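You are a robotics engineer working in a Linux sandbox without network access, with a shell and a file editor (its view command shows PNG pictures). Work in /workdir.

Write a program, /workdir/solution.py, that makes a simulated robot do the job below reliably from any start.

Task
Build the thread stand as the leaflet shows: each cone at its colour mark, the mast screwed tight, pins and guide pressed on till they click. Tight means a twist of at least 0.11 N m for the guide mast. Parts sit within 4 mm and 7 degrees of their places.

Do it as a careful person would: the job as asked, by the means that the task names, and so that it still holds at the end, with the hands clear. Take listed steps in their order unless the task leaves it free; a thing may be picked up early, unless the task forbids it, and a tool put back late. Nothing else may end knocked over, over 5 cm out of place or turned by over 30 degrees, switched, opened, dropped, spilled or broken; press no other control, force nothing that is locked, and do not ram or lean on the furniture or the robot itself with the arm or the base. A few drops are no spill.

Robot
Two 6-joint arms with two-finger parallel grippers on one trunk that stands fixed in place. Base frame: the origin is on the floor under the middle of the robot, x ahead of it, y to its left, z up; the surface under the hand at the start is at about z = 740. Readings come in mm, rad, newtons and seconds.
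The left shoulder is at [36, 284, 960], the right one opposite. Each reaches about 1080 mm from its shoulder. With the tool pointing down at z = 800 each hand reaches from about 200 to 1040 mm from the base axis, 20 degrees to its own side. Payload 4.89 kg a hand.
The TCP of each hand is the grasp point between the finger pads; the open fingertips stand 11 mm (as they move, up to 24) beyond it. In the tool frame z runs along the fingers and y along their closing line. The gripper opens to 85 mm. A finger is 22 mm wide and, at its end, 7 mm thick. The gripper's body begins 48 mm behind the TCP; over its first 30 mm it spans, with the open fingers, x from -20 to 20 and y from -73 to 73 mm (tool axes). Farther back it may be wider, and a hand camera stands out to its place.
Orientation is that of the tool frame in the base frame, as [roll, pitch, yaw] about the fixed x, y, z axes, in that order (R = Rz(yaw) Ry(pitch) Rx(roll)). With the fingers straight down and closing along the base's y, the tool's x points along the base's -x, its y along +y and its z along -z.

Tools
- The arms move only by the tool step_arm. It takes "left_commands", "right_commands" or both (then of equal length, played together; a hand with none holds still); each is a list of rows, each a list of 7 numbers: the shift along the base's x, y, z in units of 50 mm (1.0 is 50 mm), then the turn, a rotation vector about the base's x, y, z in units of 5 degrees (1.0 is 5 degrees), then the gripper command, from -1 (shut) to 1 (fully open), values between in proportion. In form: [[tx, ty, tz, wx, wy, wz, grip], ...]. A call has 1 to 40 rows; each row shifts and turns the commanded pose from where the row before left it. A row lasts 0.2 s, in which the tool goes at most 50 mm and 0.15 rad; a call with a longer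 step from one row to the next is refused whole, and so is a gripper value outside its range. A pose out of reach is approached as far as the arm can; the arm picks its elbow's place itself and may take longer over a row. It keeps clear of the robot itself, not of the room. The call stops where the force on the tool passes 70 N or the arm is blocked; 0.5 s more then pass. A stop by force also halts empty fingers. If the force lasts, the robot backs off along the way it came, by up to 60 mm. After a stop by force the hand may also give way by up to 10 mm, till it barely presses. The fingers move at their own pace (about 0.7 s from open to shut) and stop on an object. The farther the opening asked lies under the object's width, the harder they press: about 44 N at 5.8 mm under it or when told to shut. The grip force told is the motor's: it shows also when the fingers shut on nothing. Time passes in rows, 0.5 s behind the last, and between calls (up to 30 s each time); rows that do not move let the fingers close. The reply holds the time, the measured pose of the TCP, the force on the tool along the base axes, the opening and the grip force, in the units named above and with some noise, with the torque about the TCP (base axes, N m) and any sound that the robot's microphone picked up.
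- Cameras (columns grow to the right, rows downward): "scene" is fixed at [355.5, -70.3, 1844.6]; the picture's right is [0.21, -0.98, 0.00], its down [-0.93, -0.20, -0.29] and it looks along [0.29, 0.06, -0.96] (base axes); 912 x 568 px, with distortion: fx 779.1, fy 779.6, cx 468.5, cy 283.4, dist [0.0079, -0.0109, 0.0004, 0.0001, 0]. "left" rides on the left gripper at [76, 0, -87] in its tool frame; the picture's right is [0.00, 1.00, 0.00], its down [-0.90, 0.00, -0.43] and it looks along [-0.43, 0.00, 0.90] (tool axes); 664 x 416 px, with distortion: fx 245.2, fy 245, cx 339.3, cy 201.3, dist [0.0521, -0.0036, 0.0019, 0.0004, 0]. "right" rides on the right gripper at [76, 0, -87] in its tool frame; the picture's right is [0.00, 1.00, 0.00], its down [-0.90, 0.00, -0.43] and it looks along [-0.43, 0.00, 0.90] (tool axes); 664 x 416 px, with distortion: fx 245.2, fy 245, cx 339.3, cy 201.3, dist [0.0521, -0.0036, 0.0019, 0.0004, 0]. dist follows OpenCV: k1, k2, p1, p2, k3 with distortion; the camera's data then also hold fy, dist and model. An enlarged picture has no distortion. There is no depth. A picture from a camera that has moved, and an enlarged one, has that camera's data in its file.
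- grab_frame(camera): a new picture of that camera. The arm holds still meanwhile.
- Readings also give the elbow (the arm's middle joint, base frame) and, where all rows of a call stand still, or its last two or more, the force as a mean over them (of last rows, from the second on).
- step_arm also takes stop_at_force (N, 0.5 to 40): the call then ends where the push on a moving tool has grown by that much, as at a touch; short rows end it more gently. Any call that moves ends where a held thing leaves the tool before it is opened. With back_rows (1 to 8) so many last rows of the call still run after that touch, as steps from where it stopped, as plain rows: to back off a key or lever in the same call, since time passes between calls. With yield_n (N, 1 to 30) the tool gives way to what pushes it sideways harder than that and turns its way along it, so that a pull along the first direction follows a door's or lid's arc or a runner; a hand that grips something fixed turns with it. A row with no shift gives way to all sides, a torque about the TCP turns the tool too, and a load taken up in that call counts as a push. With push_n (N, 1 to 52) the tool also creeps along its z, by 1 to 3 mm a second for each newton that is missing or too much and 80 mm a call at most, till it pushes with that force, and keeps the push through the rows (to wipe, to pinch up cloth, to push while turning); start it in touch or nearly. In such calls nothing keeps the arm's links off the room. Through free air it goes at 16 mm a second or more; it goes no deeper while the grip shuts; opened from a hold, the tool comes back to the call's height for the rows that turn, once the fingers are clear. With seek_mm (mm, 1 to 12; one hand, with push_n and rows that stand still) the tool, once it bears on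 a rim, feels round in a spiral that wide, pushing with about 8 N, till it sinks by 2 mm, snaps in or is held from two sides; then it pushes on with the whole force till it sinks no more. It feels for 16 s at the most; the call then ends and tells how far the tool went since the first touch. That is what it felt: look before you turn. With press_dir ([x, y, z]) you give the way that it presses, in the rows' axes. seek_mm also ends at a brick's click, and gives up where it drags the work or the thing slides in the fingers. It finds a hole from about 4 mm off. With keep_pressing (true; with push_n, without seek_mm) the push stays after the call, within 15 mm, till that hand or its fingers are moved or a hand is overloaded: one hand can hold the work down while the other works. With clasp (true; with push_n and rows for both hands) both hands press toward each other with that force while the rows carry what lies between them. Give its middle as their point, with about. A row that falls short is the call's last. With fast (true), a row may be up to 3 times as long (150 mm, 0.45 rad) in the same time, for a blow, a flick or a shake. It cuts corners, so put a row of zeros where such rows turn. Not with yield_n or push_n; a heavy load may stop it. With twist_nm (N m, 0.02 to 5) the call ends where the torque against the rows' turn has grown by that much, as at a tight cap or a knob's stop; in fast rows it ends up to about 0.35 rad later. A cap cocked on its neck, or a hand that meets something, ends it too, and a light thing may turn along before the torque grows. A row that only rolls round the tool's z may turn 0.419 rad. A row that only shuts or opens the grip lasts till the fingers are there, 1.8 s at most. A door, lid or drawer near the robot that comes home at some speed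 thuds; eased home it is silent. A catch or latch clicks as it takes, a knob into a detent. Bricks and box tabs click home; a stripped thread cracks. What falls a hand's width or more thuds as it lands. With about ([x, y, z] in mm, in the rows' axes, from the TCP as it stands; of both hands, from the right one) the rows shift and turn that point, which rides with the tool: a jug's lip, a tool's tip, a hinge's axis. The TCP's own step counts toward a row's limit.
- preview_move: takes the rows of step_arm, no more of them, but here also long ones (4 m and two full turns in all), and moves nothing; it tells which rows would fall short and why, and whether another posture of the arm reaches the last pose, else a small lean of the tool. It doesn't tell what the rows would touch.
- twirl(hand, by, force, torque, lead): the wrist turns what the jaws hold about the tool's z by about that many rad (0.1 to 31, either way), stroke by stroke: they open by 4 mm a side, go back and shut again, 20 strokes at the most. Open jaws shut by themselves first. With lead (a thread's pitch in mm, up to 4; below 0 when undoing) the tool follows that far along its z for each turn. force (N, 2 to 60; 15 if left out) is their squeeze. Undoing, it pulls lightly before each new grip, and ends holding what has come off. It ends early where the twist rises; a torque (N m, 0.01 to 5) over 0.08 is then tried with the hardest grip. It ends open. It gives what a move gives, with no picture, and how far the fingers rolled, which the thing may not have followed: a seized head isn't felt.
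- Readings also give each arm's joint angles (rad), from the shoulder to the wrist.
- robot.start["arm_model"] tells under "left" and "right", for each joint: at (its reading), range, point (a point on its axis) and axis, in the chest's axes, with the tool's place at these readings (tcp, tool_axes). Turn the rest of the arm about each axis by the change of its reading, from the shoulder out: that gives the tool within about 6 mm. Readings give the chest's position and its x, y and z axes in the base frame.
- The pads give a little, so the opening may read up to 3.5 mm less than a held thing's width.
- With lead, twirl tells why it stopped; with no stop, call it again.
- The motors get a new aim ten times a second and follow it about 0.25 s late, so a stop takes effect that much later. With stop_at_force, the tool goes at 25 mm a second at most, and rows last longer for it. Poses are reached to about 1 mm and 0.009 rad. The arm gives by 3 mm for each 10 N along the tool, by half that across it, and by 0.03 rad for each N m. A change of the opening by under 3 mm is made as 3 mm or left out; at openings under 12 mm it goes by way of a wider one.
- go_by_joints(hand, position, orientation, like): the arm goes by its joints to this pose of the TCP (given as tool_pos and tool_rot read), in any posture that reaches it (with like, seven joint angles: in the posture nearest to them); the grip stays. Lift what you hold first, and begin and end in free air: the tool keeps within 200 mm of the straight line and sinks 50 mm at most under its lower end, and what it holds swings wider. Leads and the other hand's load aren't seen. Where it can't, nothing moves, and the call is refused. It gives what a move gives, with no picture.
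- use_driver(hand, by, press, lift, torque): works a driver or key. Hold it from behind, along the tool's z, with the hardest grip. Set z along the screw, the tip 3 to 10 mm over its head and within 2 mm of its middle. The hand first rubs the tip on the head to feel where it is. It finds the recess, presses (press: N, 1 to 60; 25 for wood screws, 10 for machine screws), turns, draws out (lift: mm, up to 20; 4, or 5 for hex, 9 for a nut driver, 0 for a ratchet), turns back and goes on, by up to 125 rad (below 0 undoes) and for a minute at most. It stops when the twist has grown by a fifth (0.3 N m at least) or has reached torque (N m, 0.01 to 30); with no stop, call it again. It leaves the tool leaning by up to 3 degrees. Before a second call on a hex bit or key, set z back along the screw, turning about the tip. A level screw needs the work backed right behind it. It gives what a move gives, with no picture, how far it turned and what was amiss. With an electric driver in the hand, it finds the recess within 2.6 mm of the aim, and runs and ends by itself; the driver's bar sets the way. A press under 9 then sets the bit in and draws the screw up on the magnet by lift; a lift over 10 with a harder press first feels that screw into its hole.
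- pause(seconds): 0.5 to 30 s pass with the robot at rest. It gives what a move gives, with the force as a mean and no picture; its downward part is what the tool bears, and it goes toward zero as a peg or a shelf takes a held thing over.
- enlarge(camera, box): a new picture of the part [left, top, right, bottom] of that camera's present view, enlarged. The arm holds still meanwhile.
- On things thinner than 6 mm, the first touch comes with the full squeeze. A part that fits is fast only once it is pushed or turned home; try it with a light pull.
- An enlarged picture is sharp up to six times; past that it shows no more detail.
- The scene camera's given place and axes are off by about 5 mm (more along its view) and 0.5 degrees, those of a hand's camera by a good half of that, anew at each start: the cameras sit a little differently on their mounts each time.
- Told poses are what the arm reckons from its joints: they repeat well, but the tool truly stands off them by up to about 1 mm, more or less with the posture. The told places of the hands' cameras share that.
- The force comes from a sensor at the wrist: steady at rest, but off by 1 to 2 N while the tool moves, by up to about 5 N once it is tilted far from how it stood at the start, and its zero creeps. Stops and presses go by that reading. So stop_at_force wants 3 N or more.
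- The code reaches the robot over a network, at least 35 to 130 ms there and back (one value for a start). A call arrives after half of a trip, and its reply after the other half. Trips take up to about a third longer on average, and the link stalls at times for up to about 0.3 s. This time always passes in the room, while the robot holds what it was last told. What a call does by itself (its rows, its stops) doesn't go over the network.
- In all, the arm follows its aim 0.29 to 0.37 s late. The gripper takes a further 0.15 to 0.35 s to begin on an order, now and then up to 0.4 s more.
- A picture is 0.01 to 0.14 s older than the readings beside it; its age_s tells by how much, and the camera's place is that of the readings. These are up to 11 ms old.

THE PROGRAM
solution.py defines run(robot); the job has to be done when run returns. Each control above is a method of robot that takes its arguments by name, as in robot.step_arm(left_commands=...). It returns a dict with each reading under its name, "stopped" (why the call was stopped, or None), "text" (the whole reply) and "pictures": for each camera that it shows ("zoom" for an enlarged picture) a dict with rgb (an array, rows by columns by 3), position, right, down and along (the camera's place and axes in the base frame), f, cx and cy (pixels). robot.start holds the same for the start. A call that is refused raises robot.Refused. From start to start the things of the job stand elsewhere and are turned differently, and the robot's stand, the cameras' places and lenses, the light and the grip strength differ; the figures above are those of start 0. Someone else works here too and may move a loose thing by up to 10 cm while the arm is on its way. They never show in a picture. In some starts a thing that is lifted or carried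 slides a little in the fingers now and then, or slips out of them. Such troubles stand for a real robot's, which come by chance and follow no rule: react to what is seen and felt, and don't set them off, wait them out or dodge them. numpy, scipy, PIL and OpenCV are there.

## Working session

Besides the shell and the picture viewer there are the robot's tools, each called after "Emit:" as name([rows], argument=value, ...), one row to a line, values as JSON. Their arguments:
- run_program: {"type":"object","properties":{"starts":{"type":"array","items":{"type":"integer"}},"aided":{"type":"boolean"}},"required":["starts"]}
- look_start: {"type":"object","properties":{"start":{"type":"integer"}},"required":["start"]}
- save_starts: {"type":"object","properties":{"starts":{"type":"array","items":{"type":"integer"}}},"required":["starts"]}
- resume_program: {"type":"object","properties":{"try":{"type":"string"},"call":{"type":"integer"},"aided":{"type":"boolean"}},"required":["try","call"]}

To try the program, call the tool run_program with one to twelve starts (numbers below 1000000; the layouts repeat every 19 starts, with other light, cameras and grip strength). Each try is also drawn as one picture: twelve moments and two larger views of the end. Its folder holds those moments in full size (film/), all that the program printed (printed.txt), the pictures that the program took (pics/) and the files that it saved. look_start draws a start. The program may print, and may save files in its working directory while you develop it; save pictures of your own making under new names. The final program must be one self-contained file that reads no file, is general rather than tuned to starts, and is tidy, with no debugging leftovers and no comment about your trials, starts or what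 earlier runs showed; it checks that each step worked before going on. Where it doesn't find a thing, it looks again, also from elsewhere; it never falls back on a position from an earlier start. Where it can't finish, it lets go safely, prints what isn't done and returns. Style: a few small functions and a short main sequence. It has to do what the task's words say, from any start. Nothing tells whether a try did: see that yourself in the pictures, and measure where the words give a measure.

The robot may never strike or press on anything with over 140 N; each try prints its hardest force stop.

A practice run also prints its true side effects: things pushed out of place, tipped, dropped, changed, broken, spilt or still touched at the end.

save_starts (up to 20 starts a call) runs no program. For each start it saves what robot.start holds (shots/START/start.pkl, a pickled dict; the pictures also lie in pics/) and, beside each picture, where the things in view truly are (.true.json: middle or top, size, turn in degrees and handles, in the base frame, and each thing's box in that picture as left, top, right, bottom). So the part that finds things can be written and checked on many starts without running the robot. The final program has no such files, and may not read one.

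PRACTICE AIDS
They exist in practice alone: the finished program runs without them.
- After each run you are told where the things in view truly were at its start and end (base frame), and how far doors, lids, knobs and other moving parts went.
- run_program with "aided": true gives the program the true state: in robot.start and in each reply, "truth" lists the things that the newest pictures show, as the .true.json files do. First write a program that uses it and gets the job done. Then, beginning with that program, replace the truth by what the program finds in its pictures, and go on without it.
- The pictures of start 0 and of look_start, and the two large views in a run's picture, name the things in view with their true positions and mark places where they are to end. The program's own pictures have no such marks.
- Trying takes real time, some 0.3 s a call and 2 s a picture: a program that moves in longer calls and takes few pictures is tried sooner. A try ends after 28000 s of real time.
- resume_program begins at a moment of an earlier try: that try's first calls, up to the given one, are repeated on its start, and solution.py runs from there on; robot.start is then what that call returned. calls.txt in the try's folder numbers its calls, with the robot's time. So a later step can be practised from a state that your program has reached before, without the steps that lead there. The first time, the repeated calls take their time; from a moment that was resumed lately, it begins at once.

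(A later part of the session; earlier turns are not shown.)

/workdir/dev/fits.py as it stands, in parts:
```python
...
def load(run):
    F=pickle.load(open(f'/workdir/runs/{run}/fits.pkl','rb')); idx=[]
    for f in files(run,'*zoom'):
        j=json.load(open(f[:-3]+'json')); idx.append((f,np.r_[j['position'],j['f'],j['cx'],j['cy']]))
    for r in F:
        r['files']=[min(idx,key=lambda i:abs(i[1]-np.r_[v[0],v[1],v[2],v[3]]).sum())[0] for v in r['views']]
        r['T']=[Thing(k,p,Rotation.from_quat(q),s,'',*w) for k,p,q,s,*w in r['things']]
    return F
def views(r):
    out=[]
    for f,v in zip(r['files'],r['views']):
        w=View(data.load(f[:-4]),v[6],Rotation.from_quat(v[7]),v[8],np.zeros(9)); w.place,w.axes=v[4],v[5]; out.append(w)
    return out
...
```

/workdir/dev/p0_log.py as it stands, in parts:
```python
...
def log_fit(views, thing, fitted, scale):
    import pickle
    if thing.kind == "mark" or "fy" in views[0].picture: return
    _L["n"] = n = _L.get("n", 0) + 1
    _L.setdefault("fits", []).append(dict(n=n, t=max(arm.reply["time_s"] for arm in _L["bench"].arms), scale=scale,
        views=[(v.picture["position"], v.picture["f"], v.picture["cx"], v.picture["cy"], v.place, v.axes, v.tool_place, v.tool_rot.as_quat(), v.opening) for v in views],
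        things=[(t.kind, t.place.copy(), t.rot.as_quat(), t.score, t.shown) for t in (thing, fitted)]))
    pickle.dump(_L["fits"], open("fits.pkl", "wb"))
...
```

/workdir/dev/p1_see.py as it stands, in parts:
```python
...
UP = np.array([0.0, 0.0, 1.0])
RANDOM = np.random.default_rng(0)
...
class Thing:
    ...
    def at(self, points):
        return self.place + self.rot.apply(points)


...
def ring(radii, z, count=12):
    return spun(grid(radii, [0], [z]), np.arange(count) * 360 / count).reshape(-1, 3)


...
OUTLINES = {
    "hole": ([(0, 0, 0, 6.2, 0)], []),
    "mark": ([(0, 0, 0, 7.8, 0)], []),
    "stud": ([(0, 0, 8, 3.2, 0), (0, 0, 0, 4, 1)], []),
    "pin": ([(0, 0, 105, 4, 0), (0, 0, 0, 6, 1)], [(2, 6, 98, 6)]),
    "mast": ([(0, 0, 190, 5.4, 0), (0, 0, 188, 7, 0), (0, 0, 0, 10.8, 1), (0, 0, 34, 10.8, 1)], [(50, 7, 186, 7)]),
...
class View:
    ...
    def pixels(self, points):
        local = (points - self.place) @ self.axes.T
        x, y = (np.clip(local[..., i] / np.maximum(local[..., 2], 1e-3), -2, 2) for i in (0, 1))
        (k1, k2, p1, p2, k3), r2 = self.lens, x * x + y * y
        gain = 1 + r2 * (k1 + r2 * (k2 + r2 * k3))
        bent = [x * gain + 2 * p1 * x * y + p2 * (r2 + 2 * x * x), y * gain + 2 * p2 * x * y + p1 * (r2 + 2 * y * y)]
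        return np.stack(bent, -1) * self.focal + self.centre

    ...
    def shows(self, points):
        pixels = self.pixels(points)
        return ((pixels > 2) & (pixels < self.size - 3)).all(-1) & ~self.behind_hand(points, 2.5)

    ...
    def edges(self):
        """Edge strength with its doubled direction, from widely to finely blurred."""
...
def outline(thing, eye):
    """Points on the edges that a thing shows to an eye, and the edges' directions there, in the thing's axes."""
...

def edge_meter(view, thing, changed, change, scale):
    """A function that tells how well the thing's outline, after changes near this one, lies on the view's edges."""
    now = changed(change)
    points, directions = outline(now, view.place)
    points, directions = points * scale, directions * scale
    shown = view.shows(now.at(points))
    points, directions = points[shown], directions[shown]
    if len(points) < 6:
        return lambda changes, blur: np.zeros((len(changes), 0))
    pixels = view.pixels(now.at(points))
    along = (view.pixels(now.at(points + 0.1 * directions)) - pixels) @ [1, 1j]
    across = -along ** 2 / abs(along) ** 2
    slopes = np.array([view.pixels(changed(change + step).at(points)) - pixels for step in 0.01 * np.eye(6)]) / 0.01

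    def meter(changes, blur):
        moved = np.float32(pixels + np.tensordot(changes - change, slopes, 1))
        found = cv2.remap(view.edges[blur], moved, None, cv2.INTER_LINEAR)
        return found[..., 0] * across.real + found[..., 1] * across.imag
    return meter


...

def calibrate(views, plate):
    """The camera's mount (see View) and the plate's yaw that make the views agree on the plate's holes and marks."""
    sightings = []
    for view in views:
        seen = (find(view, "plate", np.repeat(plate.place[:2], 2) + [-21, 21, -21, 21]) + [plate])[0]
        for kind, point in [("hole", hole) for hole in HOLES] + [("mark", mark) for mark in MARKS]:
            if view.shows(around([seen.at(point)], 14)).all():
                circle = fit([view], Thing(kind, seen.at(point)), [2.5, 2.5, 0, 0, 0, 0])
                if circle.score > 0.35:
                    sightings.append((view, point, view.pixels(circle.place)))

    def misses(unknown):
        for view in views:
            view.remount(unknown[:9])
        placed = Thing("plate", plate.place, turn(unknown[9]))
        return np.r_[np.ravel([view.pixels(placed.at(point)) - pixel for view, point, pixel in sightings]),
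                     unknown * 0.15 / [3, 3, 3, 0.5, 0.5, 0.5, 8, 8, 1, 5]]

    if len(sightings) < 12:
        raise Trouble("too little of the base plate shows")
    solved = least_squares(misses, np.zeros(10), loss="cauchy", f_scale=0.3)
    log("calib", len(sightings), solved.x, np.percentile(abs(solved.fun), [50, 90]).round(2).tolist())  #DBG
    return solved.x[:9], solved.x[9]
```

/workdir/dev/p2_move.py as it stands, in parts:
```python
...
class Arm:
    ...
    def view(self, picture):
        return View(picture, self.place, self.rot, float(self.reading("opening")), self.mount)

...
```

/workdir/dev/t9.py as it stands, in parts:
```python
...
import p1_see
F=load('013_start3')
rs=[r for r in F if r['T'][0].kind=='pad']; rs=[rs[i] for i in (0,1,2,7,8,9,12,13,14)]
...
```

View /workdir/view/m.png

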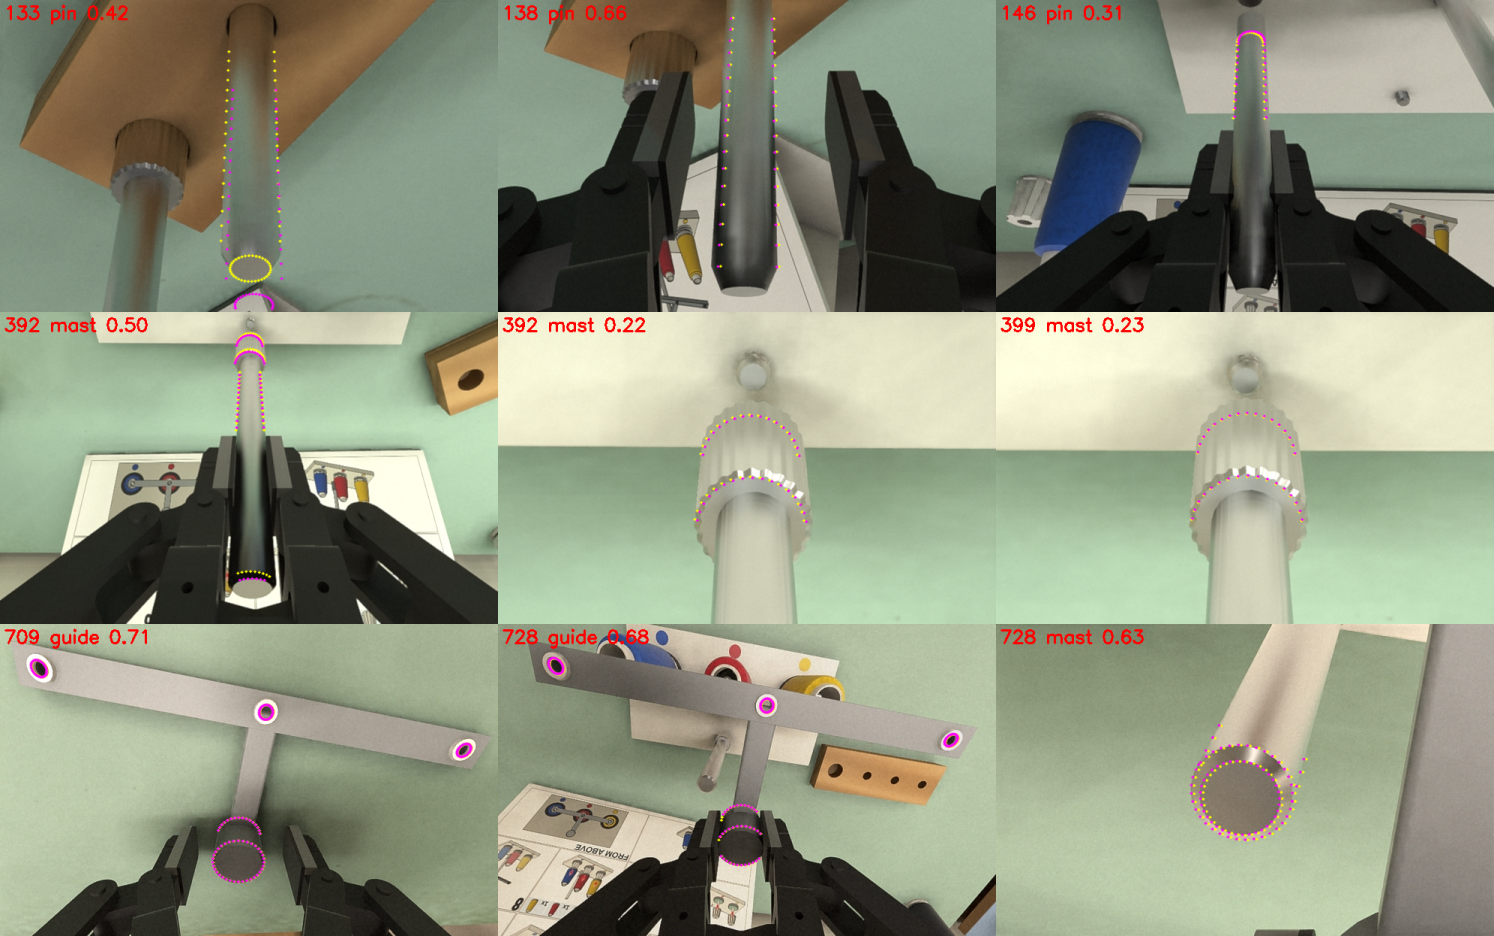

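```bash
cd /workdir/dev; cat > t10.py <<'E'
from fits import *
ims=[]
for run in ('014_start0','014_start2','014_start5'):
    F=load(run); m=[r for r in F if r['T'][0].kind=='mast']
    foot=[r for r in m if r['T'][0].shown[1]<100][-1]; v=views(foot)[0]
    im=v.picture['rgb'].copy(); T=foot['T'][1]
    for z,r,c in ((0,10.8,(255,0,255)),(34,10.8,(255,255,0)),(34,7,(0,255,255))):
        for u in v.pixels(T.at(ring([r],z,24))): cv2.circle(im,(int(u[0]*16),int(u[1]*16)),16,c,-1,cv2.LINE_AA,4)
    ims.append(cv2.resize(im[40:376,200:464],None,fx=1.7,fy=1.7))
Image.fromarray(np.hstack(ims)).save('/workdir/view/m.png')
E
python3 t10.py; for s in 0 2 5 4; do awk '/== ..mast/,/catch/' ../runs/014_start$s/log.txt | grep "held\|tap\|socket\|truth\|low" | tail -n +3 | cut -c1-140 | sed 's/  */ /g' | head -9; echo; done
```

```text
 425.8 low [0.5 0.1 -0.2 -0.3 -0.1 -0.0] [0.5 0.2 0.0] 0.67
 431.2 socket [0.4 0.7 0.0] 0.66
 431.2 truth mast [-0.6 1.2 0.1] tilt 1 yaw -88.0
 431.2 held [-1.5 1.2 -0.0][-0.5 0.2 -0.0] 0.42 | [-0.9 1.1 -2.3][-0.3 1.7 0.0] 0.43 | 
 436.1 tap (0, 0) [0.3 0.3 -2.9] [2.5 0.8 -2.2]

 417.4 low [0.0 -0.1 -0.3 -0.0 -0.1 0.1] [0.9 -0.3 0.0] 0.73
 423.9 socket [0.4 0.1 0.0] 0.75
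 423.9 truth mast [-2.4 -1.3 0.9] tilt 0 yaw -105.0
 423.9 held [-0.6 -0.1 0.0][0.3 1.5 0.0] 0.44 | [-1.5 -1.3 1.4][0.1 1.6 0.0] 0.45 | 
 429.6 tap (0, 0) [3.8 0.5 -2.2] [6.9 0.4 -3.0]

 397.1 low [-0.9 0.4 -0.0 -0.0 -0.2 0.1] [1.0 0.2 0.0] 0.69
 403.0 socket [0.1 0.1 0.0] 0.62
 403.0 truth mast [-2.2 -1.2 0.6] tilt 0 yaw -115.0
 403.0 held [-1.0 0.0 0.0][0.0 1.5 -0.0] 0.43 | [-1.7 -0.7 1.5][-0.1 1.0 0.0] 0.41 | 
 409.0 tap (0, 0) [3.6 -0.3 -2.4] [6.7 0.7 -4.0]

 414.8 low [-0.3 -0.2 -0.1 -0.1 0.0 0.1] [0.6 -0.3 0.0] 0.71
 420.4 socket [0.1 1.3 0.0] 0.59
 420.4 truth mast [-1.3 -0.1 0.8] tilt 0 yaw -90.0
 420.4 held [1.8 0.6 0.0][-0.0 0.5 0.0] 0.33 | [5.8 2.1 0.7][0.4 -1.3 -0.0] 0.40 | FAR
 425.0 tap (0, 0) [0.1 0.4 0.2] [-0.2 0.1 0.5]
 428.0 socket [0.1 -0.2 0.0] 0.26
 428.0 truth mast [-4.8 -2.1 0.9] tilt 1 yaw -90.0
 428.0 held [-0.7 -0.7 0.0][-0.1 -0.0 -0.0] 0.33 | [-13.4 -1.5 1.1][-0.5 7.3 0.0] 0.39 | FAR
 432.3 tap (0, 0) [-0.0 -0.1 1.2] [0.2 -0.3 0.6]
```

View /workdir/view/m.png

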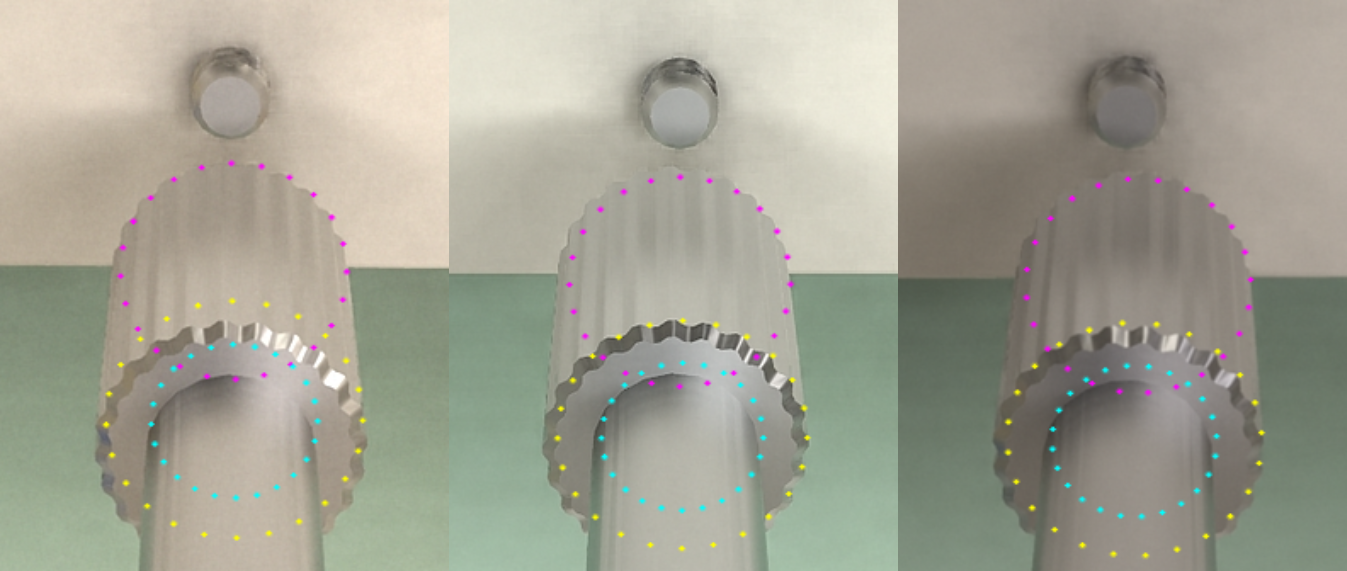

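```bash
cd /workdir/dev; python3 - <<'E'
s=open('p1_see.py').read()
a=s.index("def edge_meter("); b=s.index("def calibrate(")
s=s[:a]+'''def edge_meter(view, changed, change, scale):
    """A function that tells how well a thing's outline, after changes near this one, lies on the view's edges."""
    now = changed(change)
    points, directions = (array * scale for array in outline(now, view.place))
    shown = view.shows(now.at(points))
    points, directions = np.r_[points[:1], points[shown]], np.r_[directions[:1], directions[shown]]
    pixels = view.pixels(now.at(points))
    along = (view.pixels(now.at(points + 0.1 * directions)) - pixels) @ [1, 1j]
    across = -along ** 2 / (abs(along) ** 2 + 1e-12)
    slopes = np.array([view.pixels(changed(change + step).at(points)) - pixels for step in 0.01 * np.eye(6)]) / 0.01

    def meter(changes, blur):
        moved = np.float32(pixels + np.tensordot(changes - change, slopes, 1))
        found = cv2.remap(view.edges[blur], moved, None, cv2.INTER_LINEAR)
        return found[..., 0] * across.real + found[..., 1] * across.imag
    return meter


def fit(views, thing, spread, axes=Rotation.identity(), pivot=0.0, scale=1.0):
    """The thing with its outline laid on the views' edges. spread says how far it may be shifted along and turned
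    about the axes; it turns about the point at the height pivot."""
    middle, spread = thing.at(UP * pivot), np.array(spread, float)

    def changed(change):
        rot = Rotation.from_rotvec(axes.apply(change[3:] * spread[3:]), degrees=True) * thing.rot
        return replace(thing, place=middle + axes.apply(change[:3] * spread[:3]) - rot.apply(UP * pivot), rot=rot)

    def search(blurs):
        best, cover, least = np.zeros(6), np.eye(6), 20
        for blur in blurs:
            meters = [edge_meter(view, changed, best, scale) for view in views]
            for count in (4000 if blur == blurs[0] else 250, 250, 250, 250):
                changes = np.r_[[best], RANDOM.multivariate_normal(best, cover, count).clip(-3, 3) * (spread > 0)]
                found = np.hstack([meter(changes, blur) for meter in meters])
                least = max(least, found.shape[1])
                scores = found.sum(1) / least - 0.004 * (changes ** 2).sum(1)
                elite = changes[np.argsort(-scores)[:20]]
                best, cover = elite[0], 0.25 * cover + (elite - elite[0]).T @ (elite - elite[0]) / 20
        return replace(changed(best), score=float(scores.max()))

    fitted = max(map(search, [(8, 4, 2, 1), (4, 2, 1), (2, 1)]), key=lambda found: found.score)
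    log_fit(views, thing, fitted, scale)  #DBG
    return fitted


'''+s[b:]
open('p1_see.py','w').write(s)
E
cat > t10.py <<'E'
from fits import *
import time
rs=[]
for run in ('014_start0','014_start2','014_start5','014_start1','014_start4','013_start3'):
    F=load(run); m=[r for r in F if r['T'][0].kind=='mast']
    rs+=[r for r in m if r['T'][0].shown[1]<100][:1]
V=[views(r) for r in rs]
def ev(R,hk,hj,z0):
    OUTLINES['mast']=([(0,0,z0,R,1),(0,0,hk,R,1),(0,0,hj,7,1)],[(2,R+.2,36,R+.2),(44,7,70,7)])
    fs=[fit(v,replace(r['T'][0],shown=(-1,99)),[2,1,0,0,0,0],Rotation.from_matrix(v[0].tool_rot.as_matrix())*Rotation.from_euler('y',180,degrees=True)) for v,r in zip(V,rs)]
    return fs
t=time.time()
for R,hk,hj in [(11,38,40),(11,39,40),(11,39,41),(11,40,42),(11,41,42),(11,42,43),(11,42,44),(11.3,40,41),(11.3,41,42),(10.8,39,40),(10.8,41,42)]:
    fs=ev(R,hk,hj,0.5); print(R,hk,hj,np.array([f.score for f in fs]),round(np.mean([f.score for f in fs]),3),np.array([(f.place-r['T'][0].place)[0] for f,r in zip(fs,rs)]).round(1))
print(time.time()-t)
E
python3 t10.py
```

```text
11 38 40 [0.61 0.6  0.56 0.6  0.48] 0.573 [-0.5 -1.2 -0.9 -3.1 -4.9]
11 39 40 [0.62 0.57 0.5  0.6  0.48] 0.553 [-0.6  0.1  0.1 -3.2 -5.1]
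11 39 41 [0.6  0.57 0.5  0.58 0.49] 0.548 [-0.8  0.   0.2 -3.5 -5.3]
11 40 42 [0.58 0.59 0.53 0.55 0.49] 0.548 [-1.2 -0.3  0.  -2.2 -5.6]
11 41 42 [0.58 0.59 0.54 0.56 0.49] 0.553 [-1.4 -0.6 -0.1 -2.4 -5.7]
11 42 43 [0.56 0.57 0.54 0.59 0.48] 0.546 [-0.2 -0.6 -0.4 -2.6 -5.9]
11 42 44 [0.56 0.57 0.53 0.59 0.45] 0.539 [-0.3 -0.5 -0.4 -2.7 -5.9]
11.3 40 41 [0.5  0.56 0.54 0.56 0.45] 0.521 [ 1.   0.1  0.4 -1.6 -3.3]
11.3 41 42 [0.51 0.55 0.55 0.56 0.45] 0.523 [ 0.6 -0.   0.2 -0.9 -3.6]
10.8 39 40 [0.58 0.59 0.53 0.57 0.45] 0.543 [-0.7 -1.5 -1.2 -3.3 -5.2]
10.8 41 42 [0.58 0.57 0.51 0.52 0.47] 0.529 [-1.5 -0.9 -0.4 -2.9 -5.8]
10.473519802093506
```

```bash
cd /workdir; ls; ls dev runs; wc -l dev/p*.py; cat dev/p1_see.py
```

```text
dev
pics
runs
shots
solution.py
start0
view
dev:
C.pkl
a1.py
a2.py
a3.py
a4.py
a5.py
base.py
build.py
cam.py
data.py
e1.py
e2.py
e3.py
e4.py
e5.py
fits.py
lay.pkl
lay.py
log.txt
mock.py
mont.py
off.py
p0_log.py
p1_see.py
p2_move.py
p3_job.py
q0.npy
sm.py
t1.py
t10.py
t2.py
t3.py
t4.py
t5.py
t6.py
t7.py
t8.py
t9.py
x1.py

runs:
002_start0
003_start0
004_start0
005_start0
006_start0
006_start1
006_start10
006_start12
006_start2
006_start3
006_start4
006_start5
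006_start6
006_start7
006_start8
006_start9
007_start0
008_start0
008_start12
008_start3
009_start0
009_start12
009_start3
010_start1
011_start1
012_start1
013_start0
013_start12
013_start3
014_start0
014_start1
014_start12
014_start2
014_start4
014_start5
   41 dev/p0_log.py
  368 dev/p1_see.py
  172 dev/p2_move.py
  547 dev/p3_job.py
 1128 total
"""Builds the thread stand: pins, dishes, pads, holders, mast, cones and guide, in the leaflet's order.

Lengths are in mm and angles in degrees. A thing's place is the middle of its underside.
A hand's pose is (x, y, z, yaw, tilt, roll); with no tilt and roll the fingers point straight down.
"""
from dataclasses import dataclass, field, replace
from functools import cached_property
from itertools import product

import cv2
import numpy as np
from scipy.optimize import least_squares
from scipy.spatial.transform import Rotation

TABLE_Z, PLATE_Z = 740.0, 761.0
UP = np.array([0.0, 0.0, 1.0])
RANDOM = np.random.default_rng(0)


class Trouble(Exception):
    """A step did not work."""


def turn(yaw):
    return Rotation.from_euler("z", yaw, degrees=True)


def spun(points, yaws):
    """The points turned about z by each of the yaws: an array of yaws by points by 3."""
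    angle = np.radians(yaws)[:, None]
    cos, sin, (x, y, z) = np.cos(angle), np.sin(angle), np.asarray(points, float).T
    return np.stack([cos * x - sin * y, sin * x + cos * y, z + 0 * cos], -1)


def apart(a, b):
    """The level distance between two places."""
    return float(np.hypot(a[0] - b[0], a[1] - b[1]))


def wrapped(angle):
    return (angle + 180) % 360 - 180


@dataclass(eq=False)
class Thing:
    kind: str
    place: np.ndarray
    rot: Rotation = field(default_factory=Rotation.identity)
    score: float = 1.0
    colour: str = ""
    shown: tuple = (-1, 999)  # the heights between which its outline is looked for

    @property
    def yaw(self):
        return self.rot.as_euler("ZYX", degrees=True)[0]

    @property
    def top(self):
        return self.place[2] + max(box[5] for box in BULK[self.kind])

    def upper(self, length):
        return replace(self, shown=(self.top - self.place[2] - length, 999))

    def at(self, points):
        return self.place + self.rot.apply(points)


# ---------------------------------------------------------------- what the things look like

MAT, FELT, WOOD, YELLOW, RED, BLUE, DARK, LIGHT, GLARE, OTHER = (1 << bit for bit in range(10))
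TABLE, PALE, METAL, THREAD = MAT | GLARE, LIGHT | GLARE, DARK | LIGHT, YELLOW | RED | BLUE
GREY = DARK | PALE
SOLID = FELT | WOOD | THREAD | GREY | OTHER
COLOURS = {"yellow": YELLOW, "red": RED, "blue": BLUE}
HOLES = np.array([[0, 95, 21], [0, 0, 21], [0, -95, 21]], float)
MARKS = HOLES + [-43, 0, 0.3]
STUD = np.array([72, 0, 21], float)
RACK_PINS, RACK_MAST = [[-75, 0, 6], [-27, 0, 6], [21, 0, 6]], [75, 0, 6]


def grid(xs, ys, zs):
    return np.array(list(product(xs, ys, zs)), float)


def ring(radii, z, count=12):
    return spun(grid(radii, [0], [z]), np.arange(count) * 360 / count).reshape(-1, 3)


def around(points, radius):
    return (np.asarray(points)[:, None] + ring([radius], 0, 4)).reshape(-1, 3)


# Each kind is a list of tests (points, colours they should show). The first list is laid out with x pointing
# away from the camera, the second is tried at each of the yaws.
PATTERNS = {
    "dish": ([(grid([0], [17], [5]), DARK), (ring([35, 40], 5), TABLE), (ring([14, 20, 26], 7), DARK)], [], []),
    "pad": ([(grid([0], [16], [8]), FELT), (ring([12, 17, 22], 8), FELT), (ring([31, 36], 4), TABLE)], [], []),
    "holder": ([(grid([0], [0], [40]), GREY), (grid([-16, 0, 16], [-28, 28], [20]), TABLE), (ring([11], 40), PALE),
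                (ring([3], 40, 6), DARK), (np.r_[grid([-28], [-9, 9], [0]), grid([26], [-9, 9], [40])], TABLE),
                (np.r_[grid([-19], [-6, 6], [2]), grid([0], [-17, 17], [4, 16])], SOLID)], [], []),
    "cone": ([(grid([0], [0], [110]), GREY), (grid([0], [-19, 19], [20, 45, 70, 90]), THREAD),
              (ring([4, 9], 110, 8), GREY), (grid([-22], [-8, 0, 8], [14]), THREAD),
              (np.r_[grid([0], [-35, 35], [10, 50, 90]), grid([-36], [-10, 10], [0])], TABLE | FELT | WOOD | GREY)],
             [], []),
    "guide": ([(grid([0], [0], [26]), GREY), (ring([24], 13), TABLE), (ring([9], 26, 8), GREY)],
              [(grid([-45], [0], [8]), METAL), (grid([-71], [-60, 60], [8]), METAL),
               (grid([-75, -67], [-80, -60, -30, 30, 60, 80], [8]), METAL),
               (grid([-86, -56], [-100, -70, -40, 40, 70, 100], [6]), TABLE)],
              np.arange(-180, 180, 3)),
    "rack": ([(grid([0], [20], [26]), WOOD), (ring([27], 26), WOOD | PALE)],
             [(grid([98], [0], [26]), WOOD), (grid([-98, 98], [-26, 0, 26], [26]), WOOD),
              (grid([-116, 116], [-20, 0, 20], [13]), TABLE | GREY), (grid([-50, 0, 50], [-26, 26], [26]), WOOD),
              (grid([-90, -30, 30, 90], [-46, 46], [13]), TABLE | GREY)],
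             np.arange(-180, 0, 2)),
    "plate": ([(grid([0], [0], [21]), GREY), (ring([24], 21, 6), PALE), (ring([43], 21, 24), PALE | THREAD)],
              [(MARKS[1:2], THREAD), (around(MARKS, 3), THREAD), (around(HOLES, 2), DARK),
               (np.r_[around(HOLES, 13), grid([30, 80], [-125, -50, 50, 125], [21])], PALE)],
              np.arange(-20, 21, 2)),
    "leaflet": ([(grid([6], [0], [8]), GREY), (ring([14], 0, 8), TABLE | GREY), (grid([-12], [-4, 4], [0]), TABLE)],
                [(grid([6], np.arange(-200, 201, 40), [8]), GREY), (grid([-7], np.arange(-200, 201, 40), [0]), TABLE),
                 (grid([6], [-222, 222], [4]), TABLE), (grid([6], [-200, 200], [8]), GREY)],
                np.arange(-20, 21, 1)),
}

# Edges: level circles (x, y, z, radius, side), where side 1 shows only toward the camera and -1 only away from it,
# and the flanks of round shafts (low z, its radius, high z, its radius).
OUTLINES = {
    "hole": ([(0, 0, 0, 6.2, 0)], []),
    "mark": ([(0, 0, 0, 7.8, 0)], []),
    "stud": ([(0, 0, 8, 3.2, 0), (0, 0, 0, 4, 1)], []),
    "pin": ([(0, 0, 105, 4, 0), (0, 0, 0, 6, 1)], [(2, 6, 98, 6)]),
    "mast": ([(0, 0, 190, 5.4, 0), (0, 0, 188, 7, 0), (0, 0, 0, 10.8, 1), (0, 0, 34, 10.8, 1)], [(50, 7, 186, 7)]),
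    "dish": ([(0, 0, 9.6, 29, 0), (0, 0, 9.6, 27, 0), (0, 0, 0.4, 29, 1), (0, 0, 0.4, 6.9, -1), (0, 0, 3.3, 6.9, 1)], []),
    "pad": ([(0, 0, 7.2, 25.2, 0), (0, 0, 0.8, 25.2, 1), (0, 0, 0.8, 6.9, -1), (0, 0, 7.2, 6.9, 0)], []),
    "holder": ([(0, 0, 40, 6.75, 0), (0, 0, 40, 14.1, 0), (0, 0, 0, 21.7, 1), (0, 0, 3, 21.7, 1)], []),
    "cone": ([(0, 0, 110, 11, 0), (0, 0, 110, 13, -1), (0, 0, 100, 14.2, 1), (0, 0, 99.5, 19.8, 0)], [(15, 28, 92, 22)]),
    "guide": ([(0, 0, 25.8, 13, 0), (0, 0, 2, 13, 1), (-71, 0, 11, 3, 0), (-71, 95, 11, 3, 0), (-71, -95, 11, 3, 0)], []),
}

# The room that a thing takes: boxes with rounded corners (x, y, half length, half width, corner radius, height).
BULK = {
    "pin": [(0, 0, 0, 0, 6, 105)], "mast": [(0, 0, 0, 0, 7, 190), (0, 0, 0, 0, 11, 34)],
    "dish": [(0, 0, 0, 0, 29, 10)], "pad": [(0, 0, 0, 0, 26, 8)], "holder": [(0, 0, 0, 0, 22, 40)],
    "cone": [(0, 0, 0, 0, 29, 60), (0, 0, 0, 0, 24, 110)],
    "guide": [(0, 0, 0, 0, 13, 26), (-35, 0, 35, 7, 0, 12), (-71, 0, 9, 105, 0, 12)],
    "rack": [(0, 0, 93, 23, 12, 26)],
    "leaflet": [(120 + z / 2, 0, 120, 212, 0, z + 28) for z in range(0, 280, 28)],
    # The plate is fixed to the table, so it also tells where the walls are and the strip of stores along the back one.
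    "plate": [(18.5, 0, 73.5, 140, 0, 21), (665, 0, 300, 900, 0, 110), (760, 0, 300, 900, 0, 2000),
              (0, -925, 1500, 300, 0, 2000)],
}


# ---------------------------------------------------------------- seeing

def fingertip(opening):
    """How far the fingertips stand beyond the TCP."""
    return np.interp(opening, [0, 30, 50, 60, 70, 85], [24, 23.8, 21.3, 19.1, 16.5, 11.3])


class View:
    """A hand camera's picture. mount corrects the camera's told pose: its shift and turn, then the arm's shift."""

    def __init__(self, picture, tool_place, tool_rot, opening, mount):
        self.picture, self.tool_place, self.tool_rot, self.opening = picture, tool_place, tool_rot, opening
        self.told = Rotation.from_matrix([picture["right"], picture["down"], picture["along"]]).as_matrix()
        self.focal = np.array([picture["f"], picture.get("fy", picture["f"])])
        self.centre = np.array([picture["cx"], picture["cy"]])
        self.lens = np.array(picture.get("dist", np.zeros(5)), float)
        self.size = np.array(picture["rgb"].shape[1::-1])
        self.remount(mount)

    def remount(self, mount):
        self.place = self.picture["position"] + mount[:3] @ self.told + mount[6:9]
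        self.axes = Rotation.from_rotvec(mount[3:6], degrees=True).as_matrix() @ self.told
        return self

    def pixels(self, points):
        local = (points - self.place) @ self.axes.T
        x, y = (np.clip(local[..., i] / np.maximum(local[..., 2], 1e-3), -2, 2) for i in (0, 1))
        (k1, k2, p1, p2, k3), r2 = self.lens, x * x + y * y
        gain = 1 + r2 * (k1 + r2 * (k2 + r2 * k3))
        bent = [x * gain + 2 * p1 * x * y + p2 * (r2 + 2 * x * x), y * gain + 2 * p2 * x * y + p1 * (r2 + 2 * y * y)]
        return np.stack(bent, -1) * self.focal + self.centre

    def behind_hand(self, points, margin=0.0):
        """Whether the fingers or the palm hide these points."""
        to_tool = self.tool_rot.as_matrix()
        eye, ray = (self.place - self.tool_place) @ to_tool, (points - self.place) @ to_tool
        hidden = np.zeros(points.shape[:-1], bool)
        for x, end, gap in [(x, fingertip(self.opening), self.opening / 2) for x in (11, 0, -11)] + [(20, -52, -9)]:
            share = (x - eye[0]) / np.minimum(ray[..., 0], -1e-6)
            y, z = eye[1] + share * ray[..., 1], eye[2] + share * ray[..., 2]
            hidden |= (share < 1) & (z < end + margin) & (abs(y) > gap - margin)
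        return hidden

    def shows(self, points):
        pixels = self.pixels(points)
        return ((pixels > 2) & (pixels < self.size - 3)).all(-1) & ~self.behind_hand(points, 2.5)

    @cached_property
    def logs(self):
        return np.log(cv2.GaussianBlur(np.float32(self.picture["rgb"]), (0, 0), 0.8) + 8)

    @cached_property
    def paint(self):
        """Each pixel's colour class, judged against the table's own colour; 0 where the hand is in the way."""
        slopes = (np.dstack(np.meshgrid(*map(np.arange, self.size))) - self.centre) / self.focal
        slopes /= 1 + self.lens[0] * 0.85 * (slopes ** 2).sum(-1, keepdims=True)
        seen = ~self.behind_hand(self.place + 1000 * (slopes @ self.axes[:2] + self.axes[2]), 5)
        red, light, blue = self.logs[..., 0] - self.logs[..., 1], self.logs[..., 1], self.logs[..., 2] - self.logs[..., 1]
        green = -np.maximum(red, blue)
        glare = (light > np.log(255)) & (green > 0.04)
        table = seen & (green > 0.7 * np.percentile(green[seen], 85))
        red, blue = red - np.median(red[table]), blue - np.median(blue[table])
        table = seen & (abs(red) < 0.06) & (abs(blue) < 0.06)
        sums = [cv2.blur(np.float32(image), (121, 121)) for image in (light * table, table)]
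        light = light - (sums[0] + 0.02 * np.median(light[table])) / (sums[1] + 0.02)
        grey = (red + blue > 0.1) & (red > 0.03) & (red < 0.36) & (blue > -0.06) & (blue < 0.36)
        rules = [((red > 0.6) & (blue > -0.15), RED), ((blue < -0.25) & (red > 0) & (red < -0.7 * blue), YELLOW),
                 ((red > 0.2) & (blue < -0.08), WOOD), ((blue > 0.36) & (red < 0.1), BLUE),
                 ((red < -0.17) & (blue < 0.05), FELT), (light < -0.9, DARK), (grey & glare, GLARE),
                 (grey, DARK * (light < -0.1) + LIGHT * (light > -0.4)), ((abs(red) < 0.17) & (abs(blue) < 0.17), MAT)]
        paint = np.select(*zip(*rules), OTHER)
        behind_pins = cv2.morphologyEx(np.uint8(paint == WOOD), cv2.MORPH_CLOSE, np.ones((25, 25), np.uint8))
        return np.pad((paint | WOOD * behind_pins) * seen, 1).astype(np.uint16)

    def paint_at(self, points):
        pixels = np.clip(self.pixels(points) + 1.5, 0, self.size + 1).astype(int)
        return self.paint[pixels[..., 1], pixels[..., 0]]

    @cached_property
    def edges(self):
        """Edge strength with its doubled direction, from widely to finely blurred."""
        logs = cv2.GaussianBlur(self.logs, (0, 0), 1.0)
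        dx, dy = cv2.Sobel(logs, cv2.CV_32F, 1, 0), cv2.Sobel(logs, cv2.CV_32F, 0, 1)
        doubled = np.dstack([(dx * dx - dy * dy).sum(-1), 2 * (dx * dy).sum(-1)])
        size = np.sqrt(np.linalg.norm(doubled, axis=-1, keepdims=True)) + 1e-6
        doubled /= size * (size + 4 * np.median(size))
        return {blur: cv2.GaussianBlur(doubled, (0, 0), blur) * np.float32(np.hypot(1, blur / 3)) for blur in (8, 4, 2, 1)}


def sift(view, tests, places, yaws, scores):
    """Multiplies the scores by the share of each test that holds, and keeps the poses that still may be right."""
    for points, colours in tests:
        paint = view.paint_at(places[:, None] + spun(points, yaws))
        seen = (paint > 0).sum(1)
        scores = scores * (paint & colours > 0).sum(1) / np.maximum(seen, 0.8 * len(points))
        good = scores > 0.3
        places, yaws, scores = places[good], yaws[good], scores[good]
    return places, yaws, scores


def find(view, kind, area):
    """The things of this kind that stand on the table within area (x0, x1, y0, y1), the best match first."""
    facing, turned, tried = PATTERNS[kind]
    places = np.stack(np.meshgrid(np.arange(*area[:2], 3.0), np.arange(*area[2:], 3.0), TABLE_Z), -1).reshape(-1, 3)
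    away = (places - view.place).T
    near = np.hypot(*away[:2]) < -1.4 * away[2]
    places, yaws, scores = sift(view, facing, places[near], np.degrees(np.arctan2(away[1], away[0]))[near], 1.0)
    if turned:
        places, yaws, scores = sift(view, turned, places.repeat(len(tried), 0), np.tile(tried, len(places)),
                                    scores.repeat(len(tried)))
    things = []
    while len(scores):
        best = scores.argmax()
        distance, swing = np.linalg.norm(places - places[best], axis=1), wrapped(yaws - yaws[best])
        peak = (distance < 15) & (scores > 0.9 * scores[best]) & ((abs(swing) < 15) | (not turned))
        yaw = yaws[best] + swing[peak].mean() if turned else 0
        things.append(Thing(kind, places[peak].mean(0), turn(yaw), scores[best]))
        places, yaws, scores = places[distance > 45], yaws[distance > 45], scores[distance > 45]
    return things


def colour_at(views, points):
    paint = np.array([view.paint_at(points) for view in views])
    return max(COLOURS, key=lambda name: (paint == COLOURS[name]).sum())


def outline(thing, eye):
    """Points on the edges that a thing shows to an eye, and the edges' directions there, in the thing's axes."""
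    (circles, flanks), eye = OUTLINES[thing.kind], thing.rot.inv().apply(eye - thing.place)
    points, directions = [], []
    for x, y, z, radius, side in circles:
        out = ring([1], 0, 36)
        rim = [x, y, z] + radius * out
        shown = side * ((eye - rim) * out).sum(1) >= 0
        points.append(rim[shown])
        directions.append(np.cross(UP, out)[shown])
    for low, low_radius, high, high_radius in flanks:
        reach = np.hypot(*eye[:2])
        for sign in (-1, 1) if reach > 1.5 * low_radius else ():
            out = turn(sign * np.degrees(np.arccos(low_radius / reach))).apply([eye[0] / reach, eye[1] / reach, 0])
            points.append(np.linspace(out * low_radius + UP * low, out * high_radius + UP * high, 24))
            directions.append(np.gradient(points[-1], axis=0))
    points, directions = np.concatenate(points), np.concatenate(directions)
    wanted = (points[:, 2] > thing.shown[0]) & (points[:, 2] < thing.shown[1])
    return points[wanted], directions[wanted]


def edge_meter(view, changed, change, scale):
    """A function that tells how well a thing's outline, after changes near this one, lies on the view's edges."""
    now = changed(change)
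    points, directions = (array * scale for array in outline(now, view.place))
    shown = view.shows(now.at(points))
    points, directions = np.r_[points[:1], points[shown]], np.r_[directions[:1], directions[shown]]
    pixels = view.pixels(now.at(points))
    along = (view.pixels(now.at(points + 0.1 * directions)) - pixels) @ [1, 1j]
    across = -along ** 2 / (abs(along) ** 2 + 1e-12)
    slopes = np.array([view.pixels(changed(change + step).at(points)) - pixels for step in 0.01 * np.eye(6)]) / 0.01

    def meter(changes, blur):
        moved = np.float32(pixels + np.tensordot(changes - change, slopes, 1))
        found = cv2.remap(view.edges[blur], moved, None, cv2.INTER_LINEAR)
        return found[..., 0] * across.real + found[..., 1] * across.imag
    return meter


def fit(views, thing, spread, axes=Rotation.identity(), pivot=0.0, scale=1.0):
    """The thing with its outline laid on the views' edges. spread says how far it may be shifted along and turned
    about the axes; it turns about the point at the height pivot."""
    middle, spread = thing.at(UP * pivot), np.array(spread, float)

    def changed(change):
        rot = Rotation.from_rotvec(axes.apply(change[3:] * spread[3:]), degrees=True) * thing.rot
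        return replace(thing, place=middle + axes.apply(change[:3] * spread[:3]) - rot.apply(UP * pivot), rot=rot)

    def search(blurs):
        best, cover, least = np.zeros(6), np.eye(6), 20
        for blur in blurs:
            meters = [edge_meter(view, changed, best, scale) for view in views]
            for count in (4000 if blur == blurs[0] else 250, 250, 250, 250):
                changes = np.r_[[best], RANDOM.multivariate_normal(best, cover, count).clip(-3, 3) * (spread > 0)]
                found = np.hstack([meter(changes, blur) for meter in meters])
                least = max(least, found.shape[1])
                scores = found.sum(1) / least - 0.004 * (changes ** 2).sum(1)
                elite = changes[np.argsort(-scores)[:20]]
                best, cover = elite[0], 0.25 * cover + (elite - elite[0]).T @ (elite - elite[0]) / 20
        return replace(changed(best), score=float(scores.max()))

    fitted = max(map(search, [(8, 4, 2, 1), (4, 2, 1), (2, 1)]), key=lambda found: found.score)
    log_fit(views, thing, fitted, scale)  #DBG
    return fitted


def calibrate(views, plate):
    """The camera's mount (see View) and the plate's yaw that make the views agree on the plate's holes and marks."""
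    sightings = []
    for view in views:
        seen = (find(view, "plate", np.repeat(plate.place[:2], 2) + [-21, 21, -21, 21]) + [plate])[0]
        for kind, point in [("hole", hole) for hole in HOLES] + [("mark", mark) for mark in MARKS]:
            if view.shows(around([seen.at(point)], 14)).all():
                circle = fit([view], Thing(kind, seen.at(point)), [2.5, 2.5, 0, 0, 0, 0])
                if circle.score > 0.35:
                    sightings.append((view, point, view.pixels(circle.place)))

    def misses(unknown):
        for view in views:
            view.remount(unknown[:9])
        placed = Thing("plate", plate.place, turn(unknown[9]))
        return np.r_[np.ravel([view.pixels(placed.at(point)) - pixel for view, point, pixel in sightings]),
                     unknown * 0.15 / [3, 3, 3, 0.5, 0.5, 0.5, 8, 8, 1, 5]]

    if len(sightings) < 12:
        raise Trouble("too little of the base plate shows")
    solved = least_squares(misses, np.zeros(10), loss="cauchy", f_scale=0.3)
    log("calib", len(sightings), solved.x, np.percentile(abs(solved.fun), [50, 90]).round(2).tolist())  #DBG
    return solved.x[:9], solved.x[9]
```

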